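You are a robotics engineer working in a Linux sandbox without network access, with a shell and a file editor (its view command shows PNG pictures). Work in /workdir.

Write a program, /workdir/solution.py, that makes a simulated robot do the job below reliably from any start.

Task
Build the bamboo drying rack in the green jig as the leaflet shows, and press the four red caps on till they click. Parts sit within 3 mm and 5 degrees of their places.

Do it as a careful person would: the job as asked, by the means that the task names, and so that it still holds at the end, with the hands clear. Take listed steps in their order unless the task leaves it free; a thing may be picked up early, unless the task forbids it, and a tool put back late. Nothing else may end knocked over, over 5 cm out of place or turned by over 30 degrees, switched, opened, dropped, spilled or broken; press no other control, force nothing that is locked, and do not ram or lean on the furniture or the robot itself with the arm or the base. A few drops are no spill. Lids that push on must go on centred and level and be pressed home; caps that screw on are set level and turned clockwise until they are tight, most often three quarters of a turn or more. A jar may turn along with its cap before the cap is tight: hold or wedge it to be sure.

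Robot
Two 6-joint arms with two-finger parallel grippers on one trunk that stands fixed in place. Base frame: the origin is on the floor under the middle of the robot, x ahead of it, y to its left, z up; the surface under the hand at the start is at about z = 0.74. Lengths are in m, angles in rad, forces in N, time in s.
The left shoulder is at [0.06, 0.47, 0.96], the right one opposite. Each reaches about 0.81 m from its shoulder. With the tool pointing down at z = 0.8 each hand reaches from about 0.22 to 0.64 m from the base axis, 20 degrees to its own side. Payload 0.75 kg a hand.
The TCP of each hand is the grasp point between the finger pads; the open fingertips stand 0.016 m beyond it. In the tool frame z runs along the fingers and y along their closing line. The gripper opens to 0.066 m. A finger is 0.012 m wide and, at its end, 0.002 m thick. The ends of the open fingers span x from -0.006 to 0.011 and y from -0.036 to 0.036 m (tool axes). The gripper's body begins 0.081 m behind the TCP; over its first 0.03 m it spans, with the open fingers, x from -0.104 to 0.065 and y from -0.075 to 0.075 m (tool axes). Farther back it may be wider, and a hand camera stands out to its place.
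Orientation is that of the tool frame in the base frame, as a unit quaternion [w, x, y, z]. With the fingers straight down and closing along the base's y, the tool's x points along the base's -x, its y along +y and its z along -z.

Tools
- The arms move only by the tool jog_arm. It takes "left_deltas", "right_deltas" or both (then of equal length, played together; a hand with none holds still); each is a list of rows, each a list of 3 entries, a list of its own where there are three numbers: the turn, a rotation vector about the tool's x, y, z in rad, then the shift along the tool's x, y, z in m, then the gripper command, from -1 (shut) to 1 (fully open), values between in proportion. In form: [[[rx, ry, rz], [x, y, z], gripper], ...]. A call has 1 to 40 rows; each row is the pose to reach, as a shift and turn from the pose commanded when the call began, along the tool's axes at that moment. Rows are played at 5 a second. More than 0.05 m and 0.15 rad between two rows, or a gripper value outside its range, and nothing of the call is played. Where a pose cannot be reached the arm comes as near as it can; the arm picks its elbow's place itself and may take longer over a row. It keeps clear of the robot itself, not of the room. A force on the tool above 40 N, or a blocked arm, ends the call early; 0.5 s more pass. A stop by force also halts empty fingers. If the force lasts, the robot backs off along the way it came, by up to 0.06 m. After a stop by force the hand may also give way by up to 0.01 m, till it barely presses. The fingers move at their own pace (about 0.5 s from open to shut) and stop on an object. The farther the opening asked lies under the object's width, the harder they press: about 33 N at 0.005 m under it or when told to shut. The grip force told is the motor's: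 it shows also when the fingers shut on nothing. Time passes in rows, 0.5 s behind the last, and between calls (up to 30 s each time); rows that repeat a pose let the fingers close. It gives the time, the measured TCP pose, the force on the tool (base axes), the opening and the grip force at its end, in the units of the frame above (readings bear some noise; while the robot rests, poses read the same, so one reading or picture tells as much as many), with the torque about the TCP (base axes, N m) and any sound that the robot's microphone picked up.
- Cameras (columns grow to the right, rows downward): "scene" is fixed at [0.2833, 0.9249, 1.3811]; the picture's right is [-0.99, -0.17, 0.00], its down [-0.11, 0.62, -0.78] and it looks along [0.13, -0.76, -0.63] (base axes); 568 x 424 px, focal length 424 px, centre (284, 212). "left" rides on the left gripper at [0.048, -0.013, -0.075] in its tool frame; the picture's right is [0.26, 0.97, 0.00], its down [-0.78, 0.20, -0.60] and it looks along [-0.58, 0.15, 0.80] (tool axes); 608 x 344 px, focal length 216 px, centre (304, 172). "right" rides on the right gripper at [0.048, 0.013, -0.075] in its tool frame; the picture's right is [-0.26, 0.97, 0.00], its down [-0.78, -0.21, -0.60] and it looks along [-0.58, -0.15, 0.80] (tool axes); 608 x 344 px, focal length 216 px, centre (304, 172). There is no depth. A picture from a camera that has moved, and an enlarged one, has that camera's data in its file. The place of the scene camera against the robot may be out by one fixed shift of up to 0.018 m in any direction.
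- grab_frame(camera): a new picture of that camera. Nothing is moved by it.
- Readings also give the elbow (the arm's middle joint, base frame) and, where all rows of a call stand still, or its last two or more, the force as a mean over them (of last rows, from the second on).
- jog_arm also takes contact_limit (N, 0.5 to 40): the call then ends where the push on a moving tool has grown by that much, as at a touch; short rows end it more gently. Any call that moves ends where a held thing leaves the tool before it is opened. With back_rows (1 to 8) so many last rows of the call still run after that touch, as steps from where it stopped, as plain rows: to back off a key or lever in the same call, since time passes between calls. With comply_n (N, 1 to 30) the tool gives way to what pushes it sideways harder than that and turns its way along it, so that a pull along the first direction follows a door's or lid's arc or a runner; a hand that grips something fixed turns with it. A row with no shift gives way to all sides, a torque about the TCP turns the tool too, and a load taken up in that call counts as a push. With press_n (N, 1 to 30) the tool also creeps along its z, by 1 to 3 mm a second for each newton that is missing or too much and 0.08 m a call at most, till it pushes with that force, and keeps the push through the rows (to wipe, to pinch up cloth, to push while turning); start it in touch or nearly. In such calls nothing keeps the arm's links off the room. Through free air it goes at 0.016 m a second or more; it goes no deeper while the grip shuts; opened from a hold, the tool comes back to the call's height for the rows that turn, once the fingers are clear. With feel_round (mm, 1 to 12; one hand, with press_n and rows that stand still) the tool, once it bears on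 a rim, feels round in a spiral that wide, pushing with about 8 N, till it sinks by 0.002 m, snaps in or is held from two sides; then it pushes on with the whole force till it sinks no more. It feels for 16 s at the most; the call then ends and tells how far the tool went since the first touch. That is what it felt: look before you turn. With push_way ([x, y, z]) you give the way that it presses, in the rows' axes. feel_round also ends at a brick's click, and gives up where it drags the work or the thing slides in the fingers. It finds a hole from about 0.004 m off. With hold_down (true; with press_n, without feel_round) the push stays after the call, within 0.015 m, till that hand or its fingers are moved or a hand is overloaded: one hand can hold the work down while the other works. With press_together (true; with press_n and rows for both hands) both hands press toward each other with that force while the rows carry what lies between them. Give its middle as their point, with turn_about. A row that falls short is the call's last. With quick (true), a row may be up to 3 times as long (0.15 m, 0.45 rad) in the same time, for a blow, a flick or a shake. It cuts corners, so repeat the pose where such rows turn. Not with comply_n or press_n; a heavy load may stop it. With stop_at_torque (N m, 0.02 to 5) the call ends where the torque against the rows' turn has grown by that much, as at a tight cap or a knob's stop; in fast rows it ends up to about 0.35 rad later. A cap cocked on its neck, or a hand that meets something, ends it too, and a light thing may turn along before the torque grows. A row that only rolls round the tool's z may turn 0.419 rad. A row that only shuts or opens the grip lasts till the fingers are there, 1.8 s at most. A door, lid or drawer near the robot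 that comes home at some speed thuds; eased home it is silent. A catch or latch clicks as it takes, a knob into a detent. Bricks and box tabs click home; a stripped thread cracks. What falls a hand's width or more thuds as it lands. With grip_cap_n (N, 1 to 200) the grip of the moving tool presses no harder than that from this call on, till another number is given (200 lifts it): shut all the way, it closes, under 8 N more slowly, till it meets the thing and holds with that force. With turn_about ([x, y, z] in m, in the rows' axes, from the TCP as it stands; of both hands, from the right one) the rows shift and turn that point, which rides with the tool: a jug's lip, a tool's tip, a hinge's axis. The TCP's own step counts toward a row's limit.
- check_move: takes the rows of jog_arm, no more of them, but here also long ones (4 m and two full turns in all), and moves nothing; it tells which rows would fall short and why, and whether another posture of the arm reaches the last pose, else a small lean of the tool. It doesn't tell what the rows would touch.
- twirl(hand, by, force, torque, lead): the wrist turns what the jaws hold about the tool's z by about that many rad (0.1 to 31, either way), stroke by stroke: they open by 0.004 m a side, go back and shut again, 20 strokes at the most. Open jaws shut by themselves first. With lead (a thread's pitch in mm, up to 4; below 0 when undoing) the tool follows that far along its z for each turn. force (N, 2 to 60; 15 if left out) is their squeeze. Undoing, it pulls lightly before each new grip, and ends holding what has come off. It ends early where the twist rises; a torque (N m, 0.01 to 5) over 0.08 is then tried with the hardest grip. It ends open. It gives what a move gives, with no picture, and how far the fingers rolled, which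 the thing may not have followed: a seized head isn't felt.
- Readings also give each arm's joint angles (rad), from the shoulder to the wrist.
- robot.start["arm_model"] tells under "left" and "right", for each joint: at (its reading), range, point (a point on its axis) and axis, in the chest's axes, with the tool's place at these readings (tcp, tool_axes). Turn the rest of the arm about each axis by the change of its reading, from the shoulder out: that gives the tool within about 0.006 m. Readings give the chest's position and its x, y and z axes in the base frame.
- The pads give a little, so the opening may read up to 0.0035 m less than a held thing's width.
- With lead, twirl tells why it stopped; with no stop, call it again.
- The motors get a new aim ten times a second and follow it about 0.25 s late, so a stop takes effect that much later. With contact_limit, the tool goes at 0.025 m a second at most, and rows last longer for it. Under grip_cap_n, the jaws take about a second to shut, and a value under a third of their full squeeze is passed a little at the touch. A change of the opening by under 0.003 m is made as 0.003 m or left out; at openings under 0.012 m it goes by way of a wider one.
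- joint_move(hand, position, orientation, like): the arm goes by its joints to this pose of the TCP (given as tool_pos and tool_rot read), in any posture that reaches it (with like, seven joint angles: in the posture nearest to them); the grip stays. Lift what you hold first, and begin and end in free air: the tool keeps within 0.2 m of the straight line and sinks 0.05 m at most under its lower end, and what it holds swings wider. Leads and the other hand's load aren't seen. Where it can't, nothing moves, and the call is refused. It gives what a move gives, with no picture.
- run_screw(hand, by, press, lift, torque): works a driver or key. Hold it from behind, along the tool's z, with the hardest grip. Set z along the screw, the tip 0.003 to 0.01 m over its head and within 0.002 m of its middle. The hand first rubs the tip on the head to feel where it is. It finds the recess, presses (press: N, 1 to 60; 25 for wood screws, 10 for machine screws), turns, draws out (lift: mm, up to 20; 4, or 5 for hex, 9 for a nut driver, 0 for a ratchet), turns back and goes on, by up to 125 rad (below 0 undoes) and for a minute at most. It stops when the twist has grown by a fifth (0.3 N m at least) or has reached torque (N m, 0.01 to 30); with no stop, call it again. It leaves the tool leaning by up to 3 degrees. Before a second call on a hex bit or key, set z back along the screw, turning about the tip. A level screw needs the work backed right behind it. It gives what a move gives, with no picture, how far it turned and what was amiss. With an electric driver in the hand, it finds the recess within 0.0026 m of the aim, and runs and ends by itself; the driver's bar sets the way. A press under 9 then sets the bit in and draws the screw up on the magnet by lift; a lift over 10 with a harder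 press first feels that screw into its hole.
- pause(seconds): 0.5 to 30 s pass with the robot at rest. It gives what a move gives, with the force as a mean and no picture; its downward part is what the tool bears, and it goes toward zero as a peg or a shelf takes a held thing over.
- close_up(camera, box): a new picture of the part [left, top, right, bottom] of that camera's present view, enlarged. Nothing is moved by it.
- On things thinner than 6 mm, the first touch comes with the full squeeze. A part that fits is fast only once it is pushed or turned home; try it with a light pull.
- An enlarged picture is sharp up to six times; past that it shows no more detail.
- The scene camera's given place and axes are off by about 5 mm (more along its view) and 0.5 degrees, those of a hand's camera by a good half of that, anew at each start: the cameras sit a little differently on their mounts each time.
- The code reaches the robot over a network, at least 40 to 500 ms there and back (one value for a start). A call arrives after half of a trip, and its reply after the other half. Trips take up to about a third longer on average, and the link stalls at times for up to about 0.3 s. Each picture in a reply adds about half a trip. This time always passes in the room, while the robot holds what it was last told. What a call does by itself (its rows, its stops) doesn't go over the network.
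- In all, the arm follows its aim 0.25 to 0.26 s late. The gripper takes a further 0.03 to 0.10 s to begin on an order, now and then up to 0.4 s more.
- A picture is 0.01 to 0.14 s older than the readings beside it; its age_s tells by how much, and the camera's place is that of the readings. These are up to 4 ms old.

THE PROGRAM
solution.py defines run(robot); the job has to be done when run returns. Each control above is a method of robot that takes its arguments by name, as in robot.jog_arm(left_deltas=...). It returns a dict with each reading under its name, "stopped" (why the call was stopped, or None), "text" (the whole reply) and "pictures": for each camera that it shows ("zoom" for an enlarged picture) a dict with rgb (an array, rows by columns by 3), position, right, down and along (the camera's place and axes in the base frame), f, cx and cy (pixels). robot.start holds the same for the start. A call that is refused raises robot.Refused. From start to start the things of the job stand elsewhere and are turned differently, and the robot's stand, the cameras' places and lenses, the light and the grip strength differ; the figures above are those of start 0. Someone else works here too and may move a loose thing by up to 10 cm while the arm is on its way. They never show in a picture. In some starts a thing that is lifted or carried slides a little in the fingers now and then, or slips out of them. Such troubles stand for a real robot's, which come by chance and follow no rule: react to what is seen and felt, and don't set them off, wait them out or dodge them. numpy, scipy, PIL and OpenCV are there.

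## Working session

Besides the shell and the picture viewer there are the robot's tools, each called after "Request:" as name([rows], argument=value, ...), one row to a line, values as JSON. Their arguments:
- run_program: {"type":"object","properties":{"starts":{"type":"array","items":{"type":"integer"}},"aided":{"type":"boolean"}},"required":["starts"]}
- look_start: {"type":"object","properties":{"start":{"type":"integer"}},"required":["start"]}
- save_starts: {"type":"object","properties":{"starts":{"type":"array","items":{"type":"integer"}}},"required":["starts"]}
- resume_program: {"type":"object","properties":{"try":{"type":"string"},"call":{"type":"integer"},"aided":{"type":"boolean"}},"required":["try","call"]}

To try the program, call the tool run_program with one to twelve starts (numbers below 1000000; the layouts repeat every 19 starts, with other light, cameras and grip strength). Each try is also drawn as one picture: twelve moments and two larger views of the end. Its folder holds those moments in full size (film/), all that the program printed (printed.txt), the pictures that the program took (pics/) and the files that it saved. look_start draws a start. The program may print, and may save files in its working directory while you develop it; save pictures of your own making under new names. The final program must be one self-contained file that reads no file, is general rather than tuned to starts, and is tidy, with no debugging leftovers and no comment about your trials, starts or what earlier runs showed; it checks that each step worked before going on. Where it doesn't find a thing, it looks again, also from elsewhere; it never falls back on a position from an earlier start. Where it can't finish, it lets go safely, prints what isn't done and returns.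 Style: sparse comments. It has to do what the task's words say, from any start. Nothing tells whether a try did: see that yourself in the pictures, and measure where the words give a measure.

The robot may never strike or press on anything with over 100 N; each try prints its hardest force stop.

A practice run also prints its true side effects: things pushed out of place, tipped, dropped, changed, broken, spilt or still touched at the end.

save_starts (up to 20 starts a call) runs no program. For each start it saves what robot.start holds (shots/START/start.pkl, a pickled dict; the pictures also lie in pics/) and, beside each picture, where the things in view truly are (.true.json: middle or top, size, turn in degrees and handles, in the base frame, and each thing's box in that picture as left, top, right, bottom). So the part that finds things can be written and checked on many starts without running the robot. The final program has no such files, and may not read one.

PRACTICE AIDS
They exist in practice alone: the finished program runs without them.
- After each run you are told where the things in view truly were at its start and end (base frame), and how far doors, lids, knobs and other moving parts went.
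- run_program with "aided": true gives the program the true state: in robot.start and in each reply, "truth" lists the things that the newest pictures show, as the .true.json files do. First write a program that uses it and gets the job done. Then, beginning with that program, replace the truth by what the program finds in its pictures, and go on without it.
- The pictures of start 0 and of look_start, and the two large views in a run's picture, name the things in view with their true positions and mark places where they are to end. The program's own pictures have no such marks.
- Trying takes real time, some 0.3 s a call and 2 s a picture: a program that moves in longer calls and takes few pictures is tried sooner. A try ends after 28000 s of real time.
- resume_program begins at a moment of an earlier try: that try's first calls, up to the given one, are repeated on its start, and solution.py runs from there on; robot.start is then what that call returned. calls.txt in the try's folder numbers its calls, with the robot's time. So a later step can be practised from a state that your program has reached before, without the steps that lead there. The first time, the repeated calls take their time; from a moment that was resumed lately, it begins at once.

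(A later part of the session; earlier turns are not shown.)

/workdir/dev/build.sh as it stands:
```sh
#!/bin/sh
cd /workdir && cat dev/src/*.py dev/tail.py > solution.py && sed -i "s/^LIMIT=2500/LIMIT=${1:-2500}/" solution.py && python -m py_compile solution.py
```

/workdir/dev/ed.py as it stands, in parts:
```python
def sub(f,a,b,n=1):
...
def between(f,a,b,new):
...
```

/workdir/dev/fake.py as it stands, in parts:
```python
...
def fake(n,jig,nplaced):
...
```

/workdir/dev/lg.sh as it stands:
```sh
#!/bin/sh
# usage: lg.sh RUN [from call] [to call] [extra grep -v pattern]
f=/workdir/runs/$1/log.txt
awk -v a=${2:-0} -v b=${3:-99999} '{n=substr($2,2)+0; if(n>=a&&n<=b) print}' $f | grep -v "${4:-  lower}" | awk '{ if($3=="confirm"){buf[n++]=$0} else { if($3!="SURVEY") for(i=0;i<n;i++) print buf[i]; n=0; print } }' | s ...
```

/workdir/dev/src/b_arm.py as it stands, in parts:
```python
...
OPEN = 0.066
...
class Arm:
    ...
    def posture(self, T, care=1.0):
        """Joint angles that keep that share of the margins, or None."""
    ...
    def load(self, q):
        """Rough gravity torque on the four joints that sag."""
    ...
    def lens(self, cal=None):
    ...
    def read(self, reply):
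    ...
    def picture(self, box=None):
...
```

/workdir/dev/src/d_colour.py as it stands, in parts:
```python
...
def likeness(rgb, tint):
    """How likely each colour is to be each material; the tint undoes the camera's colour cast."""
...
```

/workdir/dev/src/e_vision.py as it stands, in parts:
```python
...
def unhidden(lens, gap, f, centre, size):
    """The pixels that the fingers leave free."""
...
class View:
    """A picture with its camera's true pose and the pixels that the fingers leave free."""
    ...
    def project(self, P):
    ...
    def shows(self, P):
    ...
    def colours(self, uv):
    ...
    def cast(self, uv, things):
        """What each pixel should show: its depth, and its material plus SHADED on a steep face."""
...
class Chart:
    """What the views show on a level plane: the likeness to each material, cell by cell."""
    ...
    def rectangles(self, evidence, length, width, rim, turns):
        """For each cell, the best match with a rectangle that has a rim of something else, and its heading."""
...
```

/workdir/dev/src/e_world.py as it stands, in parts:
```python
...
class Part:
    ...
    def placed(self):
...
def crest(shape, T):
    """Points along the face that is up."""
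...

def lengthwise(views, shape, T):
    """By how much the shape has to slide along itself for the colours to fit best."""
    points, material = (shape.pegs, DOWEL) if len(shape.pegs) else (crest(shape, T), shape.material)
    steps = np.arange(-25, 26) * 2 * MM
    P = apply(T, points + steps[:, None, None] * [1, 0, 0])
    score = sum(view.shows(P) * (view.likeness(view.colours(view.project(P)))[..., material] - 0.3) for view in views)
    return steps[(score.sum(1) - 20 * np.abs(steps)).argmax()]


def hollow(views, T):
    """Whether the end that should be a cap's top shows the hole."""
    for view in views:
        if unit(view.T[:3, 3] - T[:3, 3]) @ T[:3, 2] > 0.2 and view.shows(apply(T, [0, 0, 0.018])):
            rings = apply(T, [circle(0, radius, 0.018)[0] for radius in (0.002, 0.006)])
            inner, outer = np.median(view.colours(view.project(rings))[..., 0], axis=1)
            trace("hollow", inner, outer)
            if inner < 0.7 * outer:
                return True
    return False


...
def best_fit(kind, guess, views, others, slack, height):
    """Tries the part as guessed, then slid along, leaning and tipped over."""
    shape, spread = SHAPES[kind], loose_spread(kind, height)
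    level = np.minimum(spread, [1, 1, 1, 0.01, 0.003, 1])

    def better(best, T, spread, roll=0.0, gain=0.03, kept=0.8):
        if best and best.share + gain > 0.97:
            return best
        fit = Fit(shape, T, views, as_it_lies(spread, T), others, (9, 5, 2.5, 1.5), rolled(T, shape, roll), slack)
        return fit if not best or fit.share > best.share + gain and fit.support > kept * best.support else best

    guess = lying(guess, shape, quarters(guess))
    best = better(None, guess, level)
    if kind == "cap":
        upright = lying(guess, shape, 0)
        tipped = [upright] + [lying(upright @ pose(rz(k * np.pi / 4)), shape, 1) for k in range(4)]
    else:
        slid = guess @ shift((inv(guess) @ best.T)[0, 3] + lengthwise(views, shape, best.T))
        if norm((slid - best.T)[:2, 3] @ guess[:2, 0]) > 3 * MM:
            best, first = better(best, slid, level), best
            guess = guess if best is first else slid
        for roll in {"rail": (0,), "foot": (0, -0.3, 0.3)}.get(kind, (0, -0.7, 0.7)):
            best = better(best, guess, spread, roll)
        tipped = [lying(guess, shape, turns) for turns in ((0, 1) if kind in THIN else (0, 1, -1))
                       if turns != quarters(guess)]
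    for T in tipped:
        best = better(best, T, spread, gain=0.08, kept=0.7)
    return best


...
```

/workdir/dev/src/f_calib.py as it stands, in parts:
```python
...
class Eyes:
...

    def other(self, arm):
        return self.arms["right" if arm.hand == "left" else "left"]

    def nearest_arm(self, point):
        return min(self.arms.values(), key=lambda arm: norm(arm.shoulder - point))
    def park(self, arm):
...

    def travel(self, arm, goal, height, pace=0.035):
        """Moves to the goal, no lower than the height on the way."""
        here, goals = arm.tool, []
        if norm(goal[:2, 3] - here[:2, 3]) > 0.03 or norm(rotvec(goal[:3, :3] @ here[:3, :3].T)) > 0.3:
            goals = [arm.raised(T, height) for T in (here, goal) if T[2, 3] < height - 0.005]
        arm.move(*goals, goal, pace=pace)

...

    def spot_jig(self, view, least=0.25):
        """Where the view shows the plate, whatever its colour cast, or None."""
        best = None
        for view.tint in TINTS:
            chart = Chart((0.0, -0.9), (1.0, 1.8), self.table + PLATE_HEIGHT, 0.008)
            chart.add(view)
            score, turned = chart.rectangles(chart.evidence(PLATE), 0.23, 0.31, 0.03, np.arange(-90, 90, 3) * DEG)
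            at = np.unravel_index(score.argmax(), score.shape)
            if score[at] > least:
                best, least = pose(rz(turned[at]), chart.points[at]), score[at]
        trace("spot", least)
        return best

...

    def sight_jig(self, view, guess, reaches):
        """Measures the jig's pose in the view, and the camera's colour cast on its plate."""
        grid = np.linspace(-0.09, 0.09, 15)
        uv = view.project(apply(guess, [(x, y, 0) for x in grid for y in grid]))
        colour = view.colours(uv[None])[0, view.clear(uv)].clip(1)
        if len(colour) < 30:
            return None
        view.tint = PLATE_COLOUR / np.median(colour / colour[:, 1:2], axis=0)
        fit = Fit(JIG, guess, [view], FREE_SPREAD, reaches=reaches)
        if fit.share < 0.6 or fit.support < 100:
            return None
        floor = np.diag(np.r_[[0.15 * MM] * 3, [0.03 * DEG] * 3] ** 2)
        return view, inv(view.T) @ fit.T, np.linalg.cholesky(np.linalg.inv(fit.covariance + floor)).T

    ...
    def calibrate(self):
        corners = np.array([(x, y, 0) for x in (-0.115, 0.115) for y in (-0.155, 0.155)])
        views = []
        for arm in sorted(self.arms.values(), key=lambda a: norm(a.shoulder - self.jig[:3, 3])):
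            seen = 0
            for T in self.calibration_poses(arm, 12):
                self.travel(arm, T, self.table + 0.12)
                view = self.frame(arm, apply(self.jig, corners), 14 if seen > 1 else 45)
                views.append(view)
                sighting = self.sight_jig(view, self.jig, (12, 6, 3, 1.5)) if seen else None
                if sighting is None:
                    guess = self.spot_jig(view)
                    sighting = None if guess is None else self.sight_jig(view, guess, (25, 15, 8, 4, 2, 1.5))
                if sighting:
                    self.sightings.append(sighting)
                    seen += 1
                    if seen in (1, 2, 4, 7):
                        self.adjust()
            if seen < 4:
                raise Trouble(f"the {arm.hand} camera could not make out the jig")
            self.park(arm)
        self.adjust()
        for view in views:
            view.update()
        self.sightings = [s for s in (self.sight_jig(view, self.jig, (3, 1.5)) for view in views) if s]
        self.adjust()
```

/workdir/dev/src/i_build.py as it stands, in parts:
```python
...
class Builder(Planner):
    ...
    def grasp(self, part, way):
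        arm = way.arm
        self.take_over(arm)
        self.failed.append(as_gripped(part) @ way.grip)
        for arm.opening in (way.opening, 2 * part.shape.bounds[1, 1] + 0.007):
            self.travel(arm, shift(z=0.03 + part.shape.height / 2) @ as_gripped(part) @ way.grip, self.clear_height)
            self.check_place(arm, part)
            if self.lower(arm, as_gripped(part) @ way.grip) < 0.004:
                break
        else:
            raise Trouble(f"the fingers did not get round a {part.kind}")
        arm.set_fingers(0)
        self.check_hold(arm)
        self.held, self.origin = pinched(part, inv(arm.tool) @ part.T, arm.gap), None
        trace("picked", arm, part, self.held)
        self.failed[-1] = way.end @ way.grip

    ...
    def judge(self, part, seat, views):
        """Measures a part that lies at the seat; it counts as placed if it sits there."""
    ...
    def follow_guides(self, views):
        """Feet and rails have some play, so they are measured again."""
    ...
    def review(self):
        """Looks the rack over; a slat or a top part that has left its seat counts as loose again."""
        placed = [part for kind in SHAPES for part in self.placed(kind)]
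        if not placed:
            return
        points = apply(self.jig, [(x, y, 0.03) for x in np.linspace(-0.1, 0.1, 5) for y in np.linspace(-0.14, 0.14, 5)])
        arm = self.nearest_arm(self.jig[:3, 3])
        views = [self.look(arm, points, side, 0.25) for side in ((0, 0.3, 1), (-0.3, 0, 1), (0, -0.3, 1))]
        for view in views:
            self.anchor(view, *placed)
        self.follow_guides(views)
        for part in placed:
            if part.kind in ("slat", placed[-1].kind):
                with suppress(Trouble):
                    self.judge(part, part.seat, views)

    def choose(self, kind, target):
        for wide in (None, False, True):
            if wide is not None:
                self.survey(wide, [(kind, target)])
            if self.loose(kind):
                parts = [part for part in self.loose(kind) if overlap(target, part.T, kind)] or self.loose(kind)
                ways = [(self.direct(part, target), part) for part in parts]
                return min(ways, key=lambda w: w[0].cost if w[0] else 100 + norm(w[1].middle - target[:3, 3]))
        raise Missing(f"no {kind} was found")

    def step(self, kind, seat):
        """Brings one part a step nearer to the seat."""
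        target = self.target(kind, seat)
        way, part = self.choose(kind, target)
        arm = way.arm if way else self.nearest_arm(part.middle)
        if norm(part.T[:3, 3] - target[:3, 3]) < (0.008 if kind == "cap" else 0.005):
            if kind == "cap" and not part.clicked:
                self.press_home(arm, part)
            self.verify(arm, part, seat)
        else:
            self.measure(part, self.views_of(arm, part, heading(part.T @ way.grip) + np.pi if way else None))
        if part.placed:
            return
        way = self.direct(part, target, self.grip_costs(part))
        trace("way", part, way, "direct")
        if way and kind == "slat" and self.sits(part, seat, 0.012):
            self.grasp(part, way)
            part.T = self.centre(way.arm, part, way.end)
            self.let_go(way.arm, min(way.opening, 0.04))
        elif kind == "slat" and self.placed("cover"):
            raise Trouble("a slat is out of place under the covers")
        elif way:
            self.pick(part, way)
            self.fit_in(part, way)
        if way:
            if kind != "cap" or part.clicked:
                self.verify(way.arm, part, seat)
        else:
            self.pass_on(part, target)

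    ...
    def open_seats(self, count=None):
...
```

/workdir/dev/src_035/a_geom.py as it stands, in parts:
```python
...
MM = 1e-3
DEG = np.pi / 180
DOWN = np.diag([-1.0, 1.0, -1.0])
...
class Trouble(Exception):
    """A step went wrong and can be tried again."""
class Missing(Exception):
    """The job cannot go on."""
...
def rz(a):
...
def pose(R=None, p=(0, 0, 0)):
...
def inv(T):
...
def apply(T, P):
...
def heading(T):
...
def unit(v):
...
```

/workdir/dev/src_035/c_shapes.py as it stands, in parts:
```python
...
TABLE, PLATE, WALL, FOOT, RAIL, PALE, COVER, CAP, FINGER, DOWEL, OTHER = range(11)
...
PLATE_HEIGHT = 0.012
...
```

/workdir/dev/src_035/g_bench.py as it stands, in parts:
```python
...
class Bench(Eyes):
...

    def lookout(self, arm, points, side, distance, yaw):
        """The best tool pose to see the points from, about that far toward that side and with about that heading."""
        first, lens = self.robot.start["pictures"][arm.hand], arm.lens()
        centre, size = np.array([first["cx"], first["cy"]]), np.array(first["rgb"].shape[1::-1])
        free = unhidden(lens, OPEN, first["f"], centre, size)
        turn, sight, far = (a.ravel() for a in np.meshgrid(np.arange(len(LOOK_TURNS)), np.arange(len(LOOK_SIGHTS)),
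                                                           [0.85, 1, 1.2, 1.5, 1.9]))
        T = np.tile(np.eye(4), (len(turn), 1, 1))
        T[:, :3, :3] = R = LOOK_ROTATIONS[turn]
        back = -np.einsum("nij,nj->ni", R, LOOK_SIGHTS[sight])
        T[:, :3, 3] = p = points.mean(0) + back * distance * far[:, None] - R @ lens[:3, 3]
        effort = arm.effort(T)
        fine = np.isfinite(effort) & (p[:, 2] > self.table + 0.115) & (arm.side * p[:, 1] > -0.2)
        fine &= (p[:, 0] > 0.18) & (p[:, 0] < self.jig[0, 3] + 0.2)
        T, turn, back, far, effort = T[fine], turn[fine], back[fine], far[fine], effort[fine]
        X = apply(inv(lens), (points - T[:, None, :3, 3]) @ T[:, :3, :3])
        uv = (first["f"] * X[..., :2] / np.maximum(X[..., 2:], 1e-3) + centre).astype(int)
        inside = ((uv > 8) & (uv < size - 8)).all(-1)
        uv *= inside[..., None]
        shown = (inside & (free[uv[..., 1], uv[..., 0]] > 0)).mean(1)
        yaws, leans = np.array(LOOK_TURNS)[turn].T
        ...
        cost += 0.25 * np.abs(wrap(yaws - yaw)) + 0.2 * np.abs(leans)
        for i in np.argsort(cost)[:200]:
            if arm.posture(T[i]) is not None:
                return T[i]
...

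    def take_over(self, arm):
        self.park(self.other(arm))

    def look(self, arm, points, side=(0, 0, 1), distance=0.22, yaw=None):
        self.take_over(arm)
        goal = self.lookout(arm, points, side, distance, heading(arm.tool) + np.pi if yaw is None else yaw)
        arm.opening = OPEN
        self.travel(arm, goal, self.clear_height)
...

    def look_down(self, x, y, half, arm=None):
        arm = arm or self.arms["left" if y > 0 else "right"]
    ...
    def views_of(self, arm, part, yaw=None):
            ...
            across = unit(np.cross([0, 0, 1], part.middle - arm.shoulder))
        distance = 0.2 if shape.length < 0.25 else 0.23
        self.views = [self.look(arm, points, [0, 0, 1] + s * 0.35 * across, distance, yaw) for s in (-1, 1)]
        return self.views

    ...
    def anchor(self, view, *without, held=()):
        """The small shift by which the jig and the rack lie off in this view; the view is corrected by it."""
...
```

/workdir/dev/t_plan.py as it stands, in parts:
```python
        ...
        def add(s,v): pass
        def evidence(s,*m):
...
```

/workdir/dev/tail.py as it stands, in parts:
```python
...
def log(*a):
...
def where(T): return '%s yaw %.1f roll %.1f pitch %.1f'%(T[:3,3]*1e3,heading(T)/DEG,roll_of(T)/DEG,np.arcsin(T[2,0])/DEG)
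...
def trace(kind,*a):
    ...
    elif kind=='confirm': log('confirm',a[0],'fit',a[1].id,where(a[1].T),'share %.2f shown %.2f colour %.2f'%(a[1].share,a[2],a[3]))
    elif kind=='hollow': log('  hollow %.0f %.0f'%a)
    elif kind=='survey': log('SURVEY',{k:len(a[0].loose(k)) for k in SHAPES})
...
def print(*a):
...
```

View /workdir/pics/a.png

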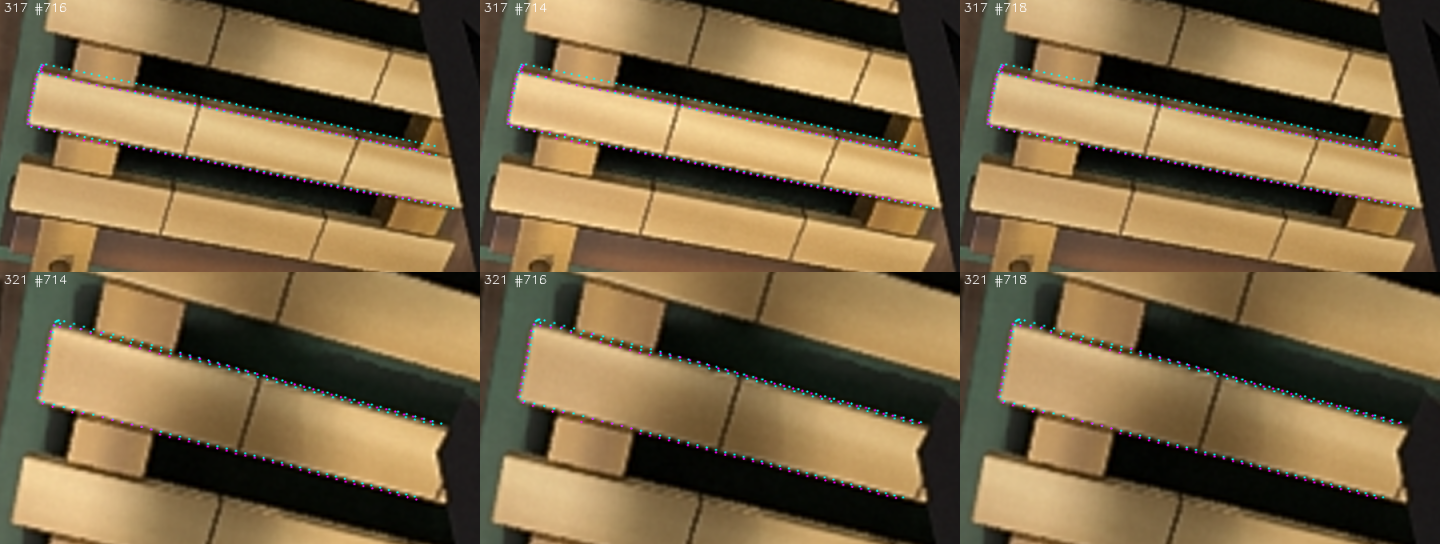

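```bash
cd /workdir; dev/lg.sh 036_start32 1274 1278 | cut -c1-170 | tail -5; python - <<'E'
import pickle,numpy as np
d=pickle.load(open('/workdir/runs/036_start32/dbg.pkl','rb'))
for i,f in enumerate(d['fits']):
    if f['views'][0][0] in (1276,1278) and f['pieces'][0][0]=='slat': print(i,(f['T'][:3,3]*1e3).round(1),round(f['share'],2),[len(m) for m in f['matches']])
E
```

```text
#1274 VERIFY cap True [-0.6 0.2 0. ] yaw -30.0 roll 0.0 pitch -0.0
#1278 confirm slat fit 715 [367.8 210.6 780.1] yaw -1.2 roll -0.5 pitch -0.1 share 0.75 shown 0.75 colour 0.84
#1278 VERIFY slat False [-36.4 1.3 1.5] yaw -0.5 roll -0.5 pitch -0.1
#1278 WAY direct slat [367.8 210.6 780.1] yaw -1.2 roll -0.5 pitch -0.1 left cost 0.0 lean 0 at [0. 0. 17.] open 0.033 -> [404.3 209.4 778.6] yaw -1.3 roll 0.0 pitch 0.0
#1278 PRINT Trouble: a slat is out of place under the covers.
714 [404.3 210.  777.8] 0.7 [137, 113]
715 [367.8 210.6 780.1] 0.75 [100, 88]
716 [367.4 210.  780.1] 0.75 [90, 90]
717 [367.4 210.  780.1] 0.75 [93, 88]
718 [368.3 210.  780.1] 0.73 [84, 83]
719 [357.4 220.6 804. ] 0.5 [8, 81]
```

```bash
cd /workdir; python dev/show.py 036_start32 714 715
```

```text
(no output)
```

View /workdir/pics/a.png

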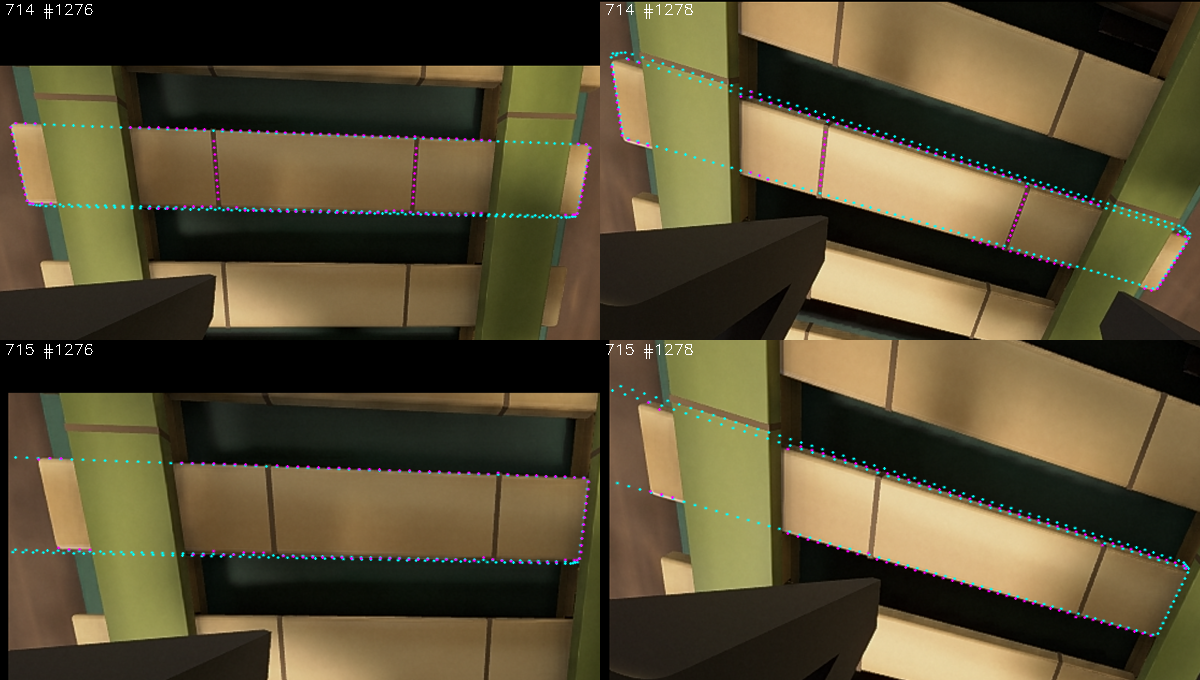

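```bash
cd /workdir; python - <<'E'
exec(open('dev/ed.py').read())
f='/workdir/dev/src/e_world.py'
between(f,'def lengthwise','def hollow','''def lengthwise(views, shape, T, others):
    """By how much the shape has to slide along itself for the colours to fit best."""
    points, material = (shape.pegs, DOWEL) if len(shape.pegs) else (crest(shape, T), shape.material)
    steps = np.arange(-25, 26) * 2 * MM
    P, score = apply(T, points + steps[:, None, None] * [1, 0, 0]), -20 * np.abs(steps)
    for view in views:
        uv = view.project(P)
        in_front = view.cast(uv.reshape(-1, 2), others)[0].reshape(len(steps), -1) > apply(inv(view.T), P)[..., 2] - 2 * MM
        score += (view.shows(P) * in_front * (view.likeness(view.colours(uv))[..., material] - 0.3)).sum(1)
    return steps[score.argmax()]


''')
sub(f,'lengthwise(views, shape, best.T)','lengthwise(views, shape, best.T, others)')
sub(f,'better(best, slid, level), best','better(best, slid, level, kept=0.9), best')
between('f_','    def spot_jig','    def sight_jig','''    def spot_jig(self, view):
        """How well and where the view shows the plate, whatever its colour cast."""
        found = []
        for view.tint in TINTS:
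            chart = Chart((0.0, -0.9), (1.0, 1.8), self.table + PLATE_HEIGHT, 0.008)
            chart.add(view)
            score, turned = chart.rectangles(chart.evidence(PLATE), 0.23, 0.31, 0.03, np.arange(-90, 90, 3) * DEG)
            at = np.unravel_index(score.argmax(), score.shape)
            found.append((score[at], pose(rz(turned[at]), chart.points[at])))
        return max(found, key=lambda f: f[0])

    def find_jig(self):
        best = 0.3
        for arm in self.arms.values():
            for y in (0.15, 0.35, 0):
                self.take_over(arm)
                self.travel(arm, pose(DOWN, (0.3, arm.side * y, self.table + 0.33)), self.table + 0.2)
                score, T = self.spot_jig(arm.picture())
                trace("spot", score, T)
                if score > best:
                    best, self.jig = score, T
                if best > 0.5:
                    return
        if self.jig is None:
            raise Missing("the green jig was not found")

''')
sub('f_','''                if sighting is None:
                    guess = self.spot_jig(view)
                    sighting = None if guess is None else self.sight_jig(view, guess, (25, 15, 8, 4, 2, 1.5))
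''','''                sighting = sighting or self.sight_jig(view, self.spot_jig(view)[1], (25, 15, 8, 4, 2, 1.5))
''')
sub('f_','''            seen = 0
''','''            self.take_over(arm)
            seen = 0
''')
sub('f_','''could not make out the jig")
            self.park(arm)
''','''could not make out the jig")
''')
sub('g_','''    def take_over(self, arm):
        self.park(self.other(arm))

''','')
sub('f_','''    def other(self, arm):
        return self.arms["right" if arm.hand == "left" else "left"]

''','')
sub('f_','''    def travel(self''','''    def take_over(self, arm):
        self.park(self.arms["right" if arm.hand == "left" else "left"])

    def travel(self''')
sub('g_','''    def lookout(self, arm, points, side, distance, yaw):
        """The best tool pose to see the points from, about that far toward that side and with about that heading."""''','''    def lookout(self, arm, points, side, distance, yaw, earlier):
        """The best tool pose to see the points from: about that far to that side, and away from the earlier views."""''')
sub('g_','''        for i in np.argsort(cost)[:200]:''','''        for view in earlier:
            cost += 3 * np.exp(-(norm(back - unit(view.T[:3, 3] - points.mean(0)), axis=1) / 0.3) ** 2)
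        for i in np.argsort(cost)[:200]:''')
sub('g_','''distance=0.22, yaw=None):
        self.take_over(arm)
        goal = self.lookout(arm, points, side, distance, heading(arm.tool) + np.pi if yaw is None else yaw)
''','''distance=0.22, yaw=None, earlier=()):
        self.take_over(arm)
        goal = self.lookout(arm, points, side, distance, heading(arm.tool) + np.pi if yaw is None else yaw, earlier)
''')
sub('g_','''    def look_down(''','''    def look_twice(self, arm, points, across, distance, yaw=None):
        first = self.look(arm, points, [0, 0, 1] - 0.35 * across, distance, yaw)
        return [first, self.look(arm, points, [0, 0, 1] + 0.35 * across, distance, yaw, [first])]

    def look_down(''')
sub('g_','''        distance = 0.2 if shape.length < 0.25 else 0.23
        self.views = [self.look(arm, points, [0, 0, 1] + s * 0.35 * across, distance, yaw) for s in (-1, 1)]
''','''        self.views = self.look_twice(arm, points, across, 0.2 if shape.length < 0.25 else 0.23, yaw)
''')
between('i_','''        points = apply(self.jig, [(x, y, 0.03) for x in np.linspace(-0.1, 0.1, 5)''','''    def choose''','''        arm, views = self.nearest_arm(self.jig[:3, 3]), []
        for side in (-1, 1):
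            half = [(x, side * y, 0.03) for x in np.linspace(-0.1, 0.1, 6) for y in np.linspace(0, 0.135, 4)]
            views += self.look_twice(arm, apply(self.jig, half), -side * self.jig[:3, 1], 0.22)
        for view in views:
            self.anchor(view, *placed)
        self.follow_guides(views)
        kinds = (placed[-1].kind,) if self.open_seats() else ("slat", "cap")
        for part in placed:
            if part.kind in kinds:
                with suppress(Trouble):
                    self.judge(part, part.seat, views)

''')
sub('i_','raise Trouble("a slat is out of place under the covers")','raise Missing("a slat is out of place under the covers")')
s=open('dev/tail.py').read()
s=s.replace("    elif kind=='hollow'","    elif kind=='spot': log('spot %.2f'%a[0],where(a[1]))\n    elif kind=='hollow'"); open('dev/tail.py','w').write(s)
E
grep -n "self.other\|spot_jig" dev/src/*; cat dev/fake.py; sed -n 1,200p dev/t_plan.py | head -60
```

```text
dev/src/f_calib.py:65:    def spot_jig(self, view):
dev/src/f_calib.py:82:                score, T = self.spot_jig(arm.picture())
dev/src/f_calib.py:164:                sighting = sighting or self.sight_jig(view, self.spot_jig(view)[1], (25, 15, 8, 4, 2, 1.5))
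exec(open('/workdir/dev/show.py').read().split("if __name__")[0])
np.set_printoptions(precision=1,suppress=True,linewidth=200)
class FakeRobot:
    def __init__(s,n): s.start=pickle.load(open('/workdir/shots/%d/start.pkl'%(n%19),'rb'))
def fake(n,jig,nplaced):
    b=Builder(FakeRobot(n)); b.jig=jig; b.table=jig[2,3]-.012
    for k,s in SEATS[:nplaced]:
        p=Part(k,jig@s); p.seat=s; b.parts.append(p)
    return b
def where(T): return '%s yaw %.1f roll %.1f pitch %.1f'%(T[:3,3]*1e3,heading(T)/DEG,roll_of(T)/DEG,np.arcsin(T[2,0])/DEG)
exec(open('/workdir/dev/fake.py').read())
import json,time
def layout(n):
    th={}
    for f in glob.glob('/workdir/shots/%d/pics/*.true.json'%n):
        for t in json.load(open(f))['things']: th[(t['name'],tuple(t['centre']))]=t
    cr=[k[1] for k in th if k[0].startswith('red cracker')]
    c=np.array(cr[0][:2] if cr else (.36,-.425))
    return pose(None,np.r_[c+[.05,.54],.752]),[truth_pose(t) for t in th.values() if t['name'] in KIND],c
def run_layout(n,rng=None):
    jig,parts,cr=layout(n); b=fake(n,jig,0)
    b.parts=[Part(k,T) for k,T in parts]
    b.bearers={k:[p.T for p in b.loose(k) if p.T[2,3]>b.table+.01] for k in THIN}
    clutter=[p.T for p in b.parts if p.kind in THIN and p.T[2,3]>b.table+.004]
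    class C:
        def __init__(s,corner,size,z,cell): s.c=RealChart(corner,size,z,cell); s.corner,s.cell=s.c.corner,cell
        def add(s,v): pass
        def evidence(s,*m):
            P=s.c.points; e=np.ones(P.shape[:2],np.float32)
            for T in clutter:
                L=np.abs(apply(inv(T),P)); e[(np.abs(L[...,0]-.065)<.012)&(L[...,1]<.022)]=-1
            e[(np.abs(P[...,0]-cr[0])<.1)&(P[...,1]<cr[1]+.04)]=-1
            return e
    globals()['Chart']=C; b.look_down=lambda *a,**k:None
    out=[]
    for part in b.loose('cap'):
        if not b.carry(part,part.T,variants('cap',part.T),later=True):
            way=b.detour(part,jig@SEATS[-1][1],0.0)
            out.append('fetch(%.2f,%.2f)'%tuple(part.T[:2,3])+('FAIL' if way is None else '%s%.0f'%(way.arm.hand[0],np.arccos(-way.grip[2,2])/DEG)))
            if way: part.T=way.end; out.append('>(%.3f,%.3f)'%tuple(way.end[:2,3]))
    for kind,seat in SEATS:
        if not b.loose(kind): continue
        target=b.target(kind,seat); s=kind[:2]+':'
        for hop in range(4):
            way,part=b.choose(kind,target)
            if rng is not None and hop==0:
                for _ in range(20):
                    a=rng.uniform(0,6.3); T=shift(*rng.uniform(.03,.1)*np.array([np.cos(a),np.sin(a)]))@part.T; T[2,3]=b.table
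                    if b.vacant(part,T,.01) and min(norm(T[:2,3]-r.shoulder[:2]) for r in b.arms.values())<.72: part.T=T; break
                way=b.direct(part,target)
            direct=way is not None
            way=way or b.detour(part,target,0.0)
            if way is None: s+='FAIL(%.2f,%.2f,%.0f)'%(*part.T[:2,3],heading(part.T)/DEG); part.T=target; break
            lean=np.arccos(-way.grip[2,2])/DEG
            s+=way.arm.hand[0]+('%.0f'%lean if lean>22 else '')+('d' if kind=='foot' and abs(way.grip[0,3])>.06 else '')+('!%.0f'%way.cost if way.cost>8 else '')
            part.T=way.end; s+='' if direct or not os.environ.get('V') else '>(%.2f,%.2f,%.0f)'%(*way.end[:2,3],heading(way.end)/DEG)
            if direct: break
        else: s+='LOOP'; part.T=target
        part.seat=seat
        if len(s)>4 and (kind!='slat' or s not in('sl:rl',)) and s!='ca:rl': out.append(s)
    return ' '.join(out)
RealChart=Chart
rng=np.random.default_rng(int(sys.argv[1])) if int(sys.argv[1]) else None
for n in map(int,sys.argv[2:]):
    t=time.time(); print(n,run_layout(n,rng),'[%.0fs]'%(time.time()-t),flush=True)
```

```bash
cd /workdir; cat > /tmp/t.py <<'E'
exec(open('/workdir/dev/fake.py').read())
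class V: pass
for p in ((.36,.165),(.41,.115),(.41,.165),(.41,.215),(.41,.315),(.46,.165)):
    jig=pose(None,(*p,.752)); b=fake(0,jig,15); arm=b.nearest_arm(jig[:3,3])
    first=b.robot.start['pictures']['left']; size=np.array(first['rgb'].shape[1::-1])
    def look(arm,points,side,distance,yaw=None,earlier=()):
        T=b.lookout(arm,points,side,distance,heading(arm.tool)+np.pi,earlier); arm.q=arm.posture(T)
        v=View(first); v.T=T@arm.lens(); v.free=unhidden(arm.lens(),OPEN,v.f,v.centre,size)
        d=v.T[:3,3]-points.mean(0); print('  ',(unit(d)*10).round(0),'%.2f shown %.2f'%(norm(d),v.shows(points).mean()),end='')
        return v
    b.look=look; views=[]
    for side in (-1,1):
        half=[(x,side*y,.03) for x in np.linspace(-.1,.1,6) for y in np.linspace(0,.135,4)]
        views+=b.look_twice(arm,apply(jig,half),-side*jig[:3,1],.22)
    print('\n',p,[ '%.1f'%np.mean([v.shows(apply(q.T,q.shape.core)) for v in views],axis=1).sum() for q in b.parts if q.kind in('slat','cap')])
E
python /tmp/t.py; dev/build.sh
```

```text
   [-1. -4.  9.] 0.19 shown 0.92   [ 0.  3. 10.] 0.33 shown 0.96   [ 0.  3. 10.] 0.33 shown 0.96   [-1. -4.  9.] 0.19 shown 0.92
 (0.36, 0.165) ['2.2', '2.8', '3.3', '3.0', '3.3', '2.0', '2.9', '3.0', '1.4']
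   [-1. -3. 10.] 0.19 shown 0.79   [1. 4. 9.] 0.19 shown 0.92   [1. 4. 9.] 0.19 shown 0.92   [ 1. -4.  9.] 0.19 shown 0.88
 (0.41, 0.115) ['3.2', '3.2', '3.3', '2.4', '2.0', '2.4', '2.0', '2.9', '2.0']
   [-2. -4.  9.] 0.19 shown 0.88   [-1.  4.  9.] 0.19 shown 0.88   [-1.  4.  9.] 0.19 shown 0.88   [-1. -4.  9.] 0.19 shown 0.92
 (0.41, 0.165) ['2.2', '2.5', '3.1', '2.7', '2.7', '2.0', '1.9', '1.0', '2.6']
   [-1. -4.  9.] 0.19 shown 0.92   [ 0.  3. 10.] 0.33 shown 0.96   [ 0.  3. 10.] 0.33 shown 0.96   [-1. -4.  9.] 0.19 shown 0.92
 (0.41, 0.215) ['2.2', '2.8', '3.3', '3.0', '3.3', '2.0', '2.9', '3.0', '1.4']
   [-1. -4.  9.] 0.19 shown 0.92   [ 0.  3. 10.] 0.33 shown 0.96   [ 0.  3. 10.] 0.33 shown 0.96   [-1. -4.  9.] 0.19 shown 0.92
 (0.41, 0.315) ['2.2', '2.8', '3.3', '3.0', '3.3', '2.0', '2.9', '3.0', '1.4']
   [-1. -3. 10.] 0.19 shown 0.79   [1. 4. 9.] 0.19 shown 0.92   [1. 4. 9.] 0.19 shown 0.92   [-1. -3. 10.] 0.26 shown 0.88
 (0.46, 0.165) ['3.3', '3.2', '3.3', '2.0', '2.0', '1.4', '3.0', '2.9', '2.0']
```

Request:
run_program(starts=[31,32,36,25], aided=true)

```text
start 31: the program ran to its end; ended at 2583 s after 1572 calls; force stops 0; side effects: none; picture: runs/040_start31/film.png
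truly, at the start (base frame, m): dowelled foot middle [0.567, 0.186, 0.767], turned -3.0 degrees; notched rail middle [0.417, 0.329, 0.748], turned 0.0 degrees; green cover strip middle [0.467, 0.434, 0.756], turned 4.0 degrees; dowelled foot middle [0.637, 0.26, 0.767], turned -174.0 degrees; notched rail middle [0.415, 0.371, 0.748], turned 0.0 degrees; green cover strip middle [0.435, 0.493, 0.756], turned 0.0 degrees; bamboo slat middle [0.418, -0.073, 0.756], turned 1.0 degrees; bamboo slat middle [0.463, -0.132, 0.756], turned -3.0 degrees; bamboo slat middle [0.398, -0.191, 0.756], turned -8.0 degrees; bamboo slat middle [0.408, -0.251, 0.756], turned -2.0 degrees; bamboo slat middle [0.424, -0.297, 0.756], turned -2.0 degrees; dowel cap middle [0.599, -0.032, 0.749], turned 80.0 degrees; dowel cap middle [0.593, -0.14, 0.749], turned -95.0 degrees; dowel cap middle [0.556, -0.301, 0.749], turned 124.0 degrees; dowel cap middle [0.564, -0.344, 0.749], turned 44.0 degrees; red cracker pack middle [0.36, -0.425, 0.75], turned -2.0 degrees
truly, at the end (base frame, m): dowelled foot middle [0.409, -0.007, 0.779], turned 90.0 degrees; notched rail middle [0.335, 0.114, 0.778], turned -90.0 degrees; green cover strip middle [0.334, 0.114, 0.79], turned -90.0 degrees; dowelled foot middle [0.409, 0.237, 0.779], turned -90.0 degrees; notched rail middle [0.484, 0.114, 0.778], turned -90.0 degrees; green cover strip middle [0.484, 0.114, 0.79], turned -90.0 degrees; bamboo slat middle [0.41, 0.03, 0.782], turned 0.0 degrees; bamboo slat middle [0.409, 0.199, 0.782], turned 0.0 degrees; bamboo slat middle [0.409, 0.157, 0.782], turned 0.0 degrees; bamboo slat middle [0.41, 0.114, 0.782], turned 0.0 degrees; bamboo slat middle [0.41, 0.072, 0.782], turned 0.0 degrees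; dowel cap middle [0.484, 0.237, 0.803], turned 173.0 degrees; dowel cap middle [0.334, 0.237, 0.803], turned -47.0 degrees; dowel cap middle [0.484, -0.008, 0.803], turned 149.0 degrees; dowel cap middle [0.334, -0.007, 0.803], turned 12.0 degrees; yellow cracker pack middle [0.36, -0.515, 0.75], turned 2.0 degrees
507 Trouble: a rail is not where it was expected.
592 Trouble: a rail is not where it was expected.
676 Trouble: a rail is not where it was expected.
761 Trouble: a rail is not where it was expected.
854 Trouble: a rail is not where it was expected.
944 Trouble: a rail is not where it was expected.
1041 Trouble: a rail has been moved.
cpu 230

start 32: the program ran to its end; ended at 1866 s after 1163 calls; force stops 0; side effects: none; picture: runs/040_start32/film.png
truly, at the start (base frame, m): dowelled foot middle [0.612, 0.151, 0.767], turned -29.0 degrees; notched rail middle [0.414, 0.362, 0.748], turned 4.0 degrees; green cover strip middle [0.436, 0.493, 0.756], turned -1.0 degrees; dowelled foot middle [0.462, -0.304, 0.767], turned 87.0 degrees; notched rail middle [0.405, 0.424, 0.748], turned -2.0 degrees; green cover strip middle [0.507, 0.557, 0.756], turned -8.0 degrees; bamboo slat middle [0.391, -0.036, 0.756], turned -5.0 degrees; bamboo slat middle [0.405, -0.096, 0.756], turned 0.0 degrees; bamboo slat middle [0.42, -0.159, 0.756], turned -2.0 degrees; bamboo slat middle [0.48, -0.204, 0.755], turned 1.0 degrees; bamboo slat middle [0.405, -0.258, 0.756], turned 0.0 degrees; dowel cap middle [0.563, -0.009, 0.749], turned 87.0 degrees; dowel cap middle [0.543, -0.07, 0.749], turned 52.0 degrees; dowel cap middle [0.639, -0.272, 0.749], turned 92.0 degrees; dowel cap middle [0.553, -0.156, 0.749], turned 175.0 degrees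; red cracker pack middle [0.36, -0.375, 0.75], turned -2.0 degrees
truly, at the end (base frame, m): dowelled foot middle [0.409, 0.287, 0.779], turned 90.0 degrees; notched rail middle [0.334, 0.165, 0.778], turned -90.0 degrees; green cover strip middle [0.485, 0.165, 0.79], turned -90.0 degrees; dowelled foot middle [0.409, 0.042, 0.779], turned 90.0 degrees; notched rail middle [0.485, 0.165, 0.778], turned -90.0 degrees; green cover strip middle [0.335, 0.165, 0.79], turned -90.0 degrees; bamboo slat middle [0.409, 0.249, 0.782], turned 0.0 degrees; bamboo slat middle [0.41, 0.206, 0.782], turned 0.0 degrees; bamboo slat middle [0.409, 0.164, 0.782], turned 0.0 degrees; bamboo slat middle [0.409, 0.123, 0.782], turned 0.0 degrees; bamboo slat middle [0.409, 0.081, 0.782], turned -180.0 degrees; dowel cap middle [0.484, 0.287, 0.803], turned 125.0 degrees; dowel cap middle [0.334, 0.287, 0.803], turned 116.0 degrees; dowel cap middle [0.484, 0.043, 0.803], turned 145.0 degrees; yellow cracker pack middle [0.36, -0.465, 0.75], turned 2.0 degrees; red cracker pack middle [0.36, -0.375, 0.75], turned -2.0 degrees
cpu 109

start 36: the program ran to its end; ended at 1769 s after 1259 calls; force stops 0; side effects: none; picture: runs/040_start36/film.png
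truly, at the start (base frame, m): dowelled foot middle [0.618, 0.421, 0.767], turned -4.0 degrees; notched rail middle [0.439, 0.5, 0.748], turned -2.0 degrees; green cover strip middle [0.436, 0.643, 0.756], turned 1.0 degrees; dowelled foot middle [0.626, 0.146, 0.767], turned 1.0 degrees; notched rail middle [0.461, 0.576, 0.748], turned -6.0 degrees; green cover strip middle [0.468, 0.703, 0.756], turned 0.0 degrees; bamboo slat middle [0.405, 0.116, 0.756], turned 8.0 degrees; bamboo slat middle [0.414, 0.053, 0.756], turned -6.0 degrees; bamboo slat middle [0.463, -0.003, 0.756], turned 2.0 degrees; bamboo slat middle [0.397, -0.062, 0.756], turned -4.0 degrees; bamboo slat middle [0.384, -0.12, 0.756], turned -1.0 degrees; dowel cap middle [0.535, -0.161, 0.749], turned 58.0 degrees; dowel cap middle [0.596, -0.185, 0.749], turned 82.0 degrees; dowel cap middle [0.596, -0.032, 0.749], turned -26.0 degrees; dowel cap middle [0.554, 0.166, 0.749], turned 157.0 degrees; red cracker pack middle [0.36, -0.225, 0.75], turned -2.0 degrees
truly, at the end (base frame, m): dowelled foot middle [0.409, 0.192, 0.779], turned -90.0 degrees; notched rail middle [0.484, 0.314, 0.778], turned -90.0 degrees; green cover strip middle [0.484, 0.314, 0.79], turned -90.0 degrees; dowelled foot middle [0.409, 0.436, 0.779], turned -90.0 degrees; notched rail middle [0.335, 0.314, 0.778], turned -90.0 degrees; green cover strip middle [0.334, 0.314, 0.79], turned -90.0 degrees; bamboo slat middle [0.409, 0.398, 0.782], turned 0.0 degrees; bamboo slat middle [0.409, 0.356, 0.782], turned 0.0 degrees; bamboo slat middle [0.409, 0.315, 0.782], turned 0.0 degrees; bamboo slat middle [0.409, 0.273, 0.782], turned 0.0 degrees; bamboo slat middle [0.41, 0.23, 0.782], turned 0.0 degrees;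 dowel cap middle [0.484, 0.192, 0.803], turned 126.0 degrees; dowel cap middle [0.334, 0.192, 0.803], turned 78.0 degrees; dowel cap middle [0.334, 0.436, 0.803], turned 56.0 degrees; dowel cap middle [0.484, 0.437, 0.803], turned -170.0 degrees; noodle cracker box right front ear middle [0.324, -0.466, 0.741], turned to -0.0 degrees (shut 90.0, open 0.0)
truly, parts that move: noodle cracker box right front ear turns from 90 (shut) to 0 (open) degrees: -0 at the start, -0 to -0 on the way, -0 at the end; noodle cracker box front wall turns from 90 (shut) to 0 (open) degrees: -0 at the start, -0 to -0 on the way, -0 at the end
724 Trouble: the right hand is empty.
1367 Trouble: a cap has been moved.
cpu 152

start 25: the program ran to its end; ended at 1093 s after 763 calls; force stops 0; side effects: none; picture: runs/040_start25/film.png
truly, at the start (base frame, m): dowelled foot middle [0.51, 0.135, 0.767], turned 10.0 degrees; notched rail middle [0.394, 0.366, 0.748], turned 0.0 degrees; green cover strip middle [0.415, 0.469, 0.756], turned 1.0 degrees; dowelled foot middle [0.601, 0.266, 0.767], turned 165.0 degrees; notched rail middle [0.383, 0.418, 0.748], turned 1.0 degrees; green cover strip middle [0.419, 0.538, 0.756], turned 11.0 degrees; bamboo slat middle [0.399, -0.028, 0.754], turned -3.0 degrees; bamboo slat middle [0.36, -0.077, 0.756], turned -2.0 degrees; bamboo slat middle [0.469, -0.154, 0.752], turned 3.0 degrees; bamboo slat middle [0.359, -0.216, 0.756], turned -1.0 degrees; bamboo slat middle [0.438, -0.287, 0.752], turned -4.0 degrees; dowel cap middle [0.619, -0.077, 0.749], turned 89.0 degrees; dowel cap middle [0.492, -0.225, 0.749], turned -139.0 degrees; dowel cap middle [0.61, 0.075, 0.749], turned -43.0 degrees; dowel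 cap middle [0.627, -0.026, 0.749], turned 143.0 degrees; red cracker pack middle [0.31, -0.375, 0.75], turned -2.0 degrees
truly, at the end (base frame, m): dowelled foot middle [0.361, 0.044, 0.779], turned 90.0 degrees; notched rail middle [0.286, 0.167, 0.778], turned -90.0 degrees; green cover strip middle [0.415, 0.469, 0.756], turned 1.0 degrees; dowelled foot middle [0.361, 0.288, 0.779], turned -90.0 degrees; notched rail middle [0.435, 0.167, 0.778], turned -90.0 degrees; green cover strip middle [0.419, 0.538, 0.756], turned 11.0 degrees; bamboo slat middle [0.361, 0.251, 0.782], turned 0.0 degrees; bamboo slat middle [0.36, 0.209, 0.782], turned 0.0 degrees; bamboo slat middle [0.361, 0.167, 0.782], turned 0.0 degrees; bamboo slat middle [0.361, 0.125, 0.782], turned 0.0 degrees; bamboo slat middle [0.438, -0.287, 0.752], turned -4.0 degrees; dowel cap middle [0.619, -0.077, 0.749], turned 89.0 degrees; dowel cap middle [0.492, -0.225, 0.749], turned -139.0 degrees; dowel cap middle [0.551, -0.005, 0.749], turned -48.0 degrees; dowel cap middle [0.627, -0.026, 0.749], turned 143.0 degrees; yellow cracker pack middle [0.31, -0.465, 0.75], turned 2.0 degrees
928 Trouble: a slat is not where it was expected.
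1084 Stopped: no slat was found. Not done: slat, cover, cover, cap, cap, cap, cap.
cpu 95
```

```bash
cd /workdir; grep -h spot runs/040*/log.txt | cut -c1-100; dev/lg.sh 040_start25 0 9000 | grep -E "confirm slat .* -2[789][0-9]\.|SURVEY|PRINT" | cut -c1-150; echo; dev/lg.sh 040_start31 0 700 | grep -E "confirm rail|SURVEY|PRINT|WAY.*rail|VERIFY rail" | cut -c1-150 | head -30
```

```text
   5.6 #3 spot 0.70 [360. 180. 752.] yaw 3.0 roll 0.0 pitch 0.0
   5.6 #3 spot 0.66 [400. 108. 752.] yaw 9.0 roll 0.0 pitch 0.0
   4.7 #3 spot 0.72 [384. 140. 752.] yaw 3.0 roll 0.0 pitch 0.0
   6.4 #3 spot 0.69 [376. 300. 752.] yaw 3.0 roll 0.0 pitch 0.0
#77 confirm slat fit 89 [438.4 -289.7 748.2] yaw -4.1 roll 49.6 pitch -0.3 share 0.91 shown 1.00 colour 0.29
#77 SURVEY {'foot': 2, 'rail': 2, 'slat': 4, 'cover': 2, 'cap': 4}
#623 confirm slat fit 279 [438.3 -289.4 748.2] yaw -4.1 roll 49.5 pitch -0.2 share 0.93 shown 1.00 colour 0.31
#623 SURVEY {'foot': 0, 'rail': 0, 'slat': 0, 'cover': 2, 'cap': 4}
#662 confirm slat fit 300 [439. -288.6 746.3] yaw -4.1 roll 28.2 pitch -0.4 share 0.90 shown 1.00 colour 0.40
#662 SURVEY {'foot': 0, 'rail': 0, 'slat': 1, 'cover': 2, 'cap': 4}
#666 confirm slat fit 313 [438.3 -290.7 748.3] yaw -4.1 roll 50.8 pitch -0.2 share 0.95 shown 1.00 colour 0.30
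#666 PRINT Trouble: a slat is not where it was expected.
#699 confirm slat fit 342 [438.4 -289.3 747.9] yaw -4.0 roll 49.7 pitch -0.2 share 0.94 shown 1.00 colour 0.34
#699 confirm slat fit 346 [438.4 -289.3 748.1] yaw -4.1 roll 49.6 pitch -0.2 share 0.93 shown 1.00 colour 0.34
#699 SURVEY {'foot': 0, 'rail': 0, 'slat': 0, 'cover': 2, 'cap': 4}
#723 confirm slat fit 368 [438.4 -289.6 748.5] yaw -4.1 roll 49.7 pitch -0.2 share 0.93 shown 1.00 colour 0.30
#723 SURVEY {'foot': 0, 'rail': 0, 'slat': 0, 'cover': 2, 'cap': 4}
#762 confirm slat fit 390 [439. -289.8 747.6] yaw -4.1 roll 48.5 pitch -0.4 share 0.90 shown 1.00 colour 0.31
#762 SURVEY {'foot': 0, 'rail': 0, 'slat': 0, 'cover': 2, 'cap': 4}
#762 PRINT Stopped: no slat was found. Not done: slat, cover, cover, cap, cap, cap, cap.

#79 confirm rail fit 61 [415.1 369.6 737.6] yaw -0.7 roll -0.0 pitch -0.0 share 0.76 shown 1.00 colour 0.77
#79 confirm rail fit 66 [415.8 327.3 737.6] yaw -0.4 roll -0.1 pitch 0.0 share 0.95 shown 1.00 colour 0.89
#79 SURVEY {'foot': 2, 'rail': 2, 'slat': 4, 'cover': 2, 'cap': 4}
#167 confirm rail fit 128 [414.3 369.5 738.1] yaw -0.8 roll 0.1 pitch -0.2 share 0.87 shown 1.00 colour 0.79
#167 WAY direct rail [414.3 369.5 738.1] yaw -0.8 roll 0.1 pitch -0.2 left cost 0.1 lean 5 at [-22. 0. 19.5] open 0.033 -> [481.1 112.6 768.2] yaw -90
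#242 confirm rail fit 155 [481.2 113.6 767.6] yaw -90.2 roll -0.0 pitch -0.0 share 0.72 shown 1.00 colour 0.74
#242 VERIFY rail True [0.4 0.4 0.1] yaw -179.9 roll -0.0 pitch 0.0
#246 confirm rail fit 163 [415.6 327.2 738. ] yaw -0.4 roll 0.0 pitch -0.1 share 0.86 shown 1.00 colour 0.84
#246 WAY direct rail [415.6 327.2 738. ] yaw -0.4 roll 0.0 pitch -0.1 left cost 0.0 lean 0 at [21. 0. 19.] open 0.044 -> [331.2 113.6 768.2] yaw -90.4
#330 confirm rail fit 209 [332.5 109. 767.9] yaw -92.7 roll -0.1 pitch 0.0 share 0.22 shown 0.97 colour 0.50
#330 confirm rail fit 216 [334. 106.5 770. ] yaw -91.2 roll -0.1 pitch 9.5 share 0.34 shown 0.90 colour 0.59
#330 PRINT Trouble: a rail is not where it was expected.
#338 confirm rail fit 226 [481.2 111.5 768.1] yaw -90.4 roll 0.2 pitch 0.1 share 0.83 shown 0.97 colour 0.88
#338 VERIFY rail True [-1.2 0.4 -0. ] yaw 180.0 roll 0.0 pitch 0.0
#364 confirm rail fit 233 [335.3 67. 772.9] yaw 89.5 roll -0.1 pitch -0.1 share 0.44 shown 0.97 colour 0.69
#364 confirm rail fit 238 [335.3 67.1 773. ] yaw -90.6 roll 0.1 pitch 0.1 share 0.43 shown 0.97 colour 0.69
#364 confirm rail fit 242 [334. 24.4 771.9] yaw -90.7 roll 0.0 pitch 6.3 share 0.45 shown 0.97 colour 0.84
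#364 SURVEY {'foot': 0, 'rail': 1, 'slat': 4, 'cover': 2, 'cap': 4}
#368 confirm rail fit 266 [336.8 7.8 773.1] yaw -89.0 roll -0.1 pitch 6.3 share 0.26 shown 1.00 colour 0.63
#368 PRINT Trouble: a rail is not where it was expected.
#376 confirm rail fit 277 [481.2 111.6 768.2] yaw -90.3 roll 0.2 pitch 0.1 share 0.86 shown 0.93 colour 0.84
#376 VERIFY rail True [-1.1 0.4 -0. ] yaw -180.0 roll 0.0 pitch 0.0
#402 confirm rail fit 285 [335.2 67.4 770.8] yaw 89.5 roll -0.0 pitch -1.2 share 0.47 shown 0.93 colour 0.69
#402 SURVEY {'foot': 0, 'rail': 1, 'slat': 5, 'cover': 2, 'cap': 4}
#406 confirm rail fit 308 [337.4 22.5 772.4] yaw 91.2 roll -0.4 pitch -5.1 share 0.27 shown 0.93 colour 0.69
#406 PRINT Trouble: a rail is not where it was expected.
#414 confirm rail fit 318 [481.4 112. 767.4] yaw -90.3 roll 0.1 pitch -0.0 share 0.76 shown 0.97 colour 0.71
#414 VERIFY rail True [-0.8 0.4 -0.1] yaw -180.0 roll 0.0 pitch 0.0
#440 confirm rail fit 325 [335.5 65.7 769.6] yaw 89.7 roll -0.1 pitch -0.0 share 0.43 shown 0.97 colour 0.71
#440 confirm rail fit 330 [334.7 27.6 773.4] yaw 89.5 roll -0.1 pitch -1.2 share 0.51 shown 0.82 colour 0.83
```

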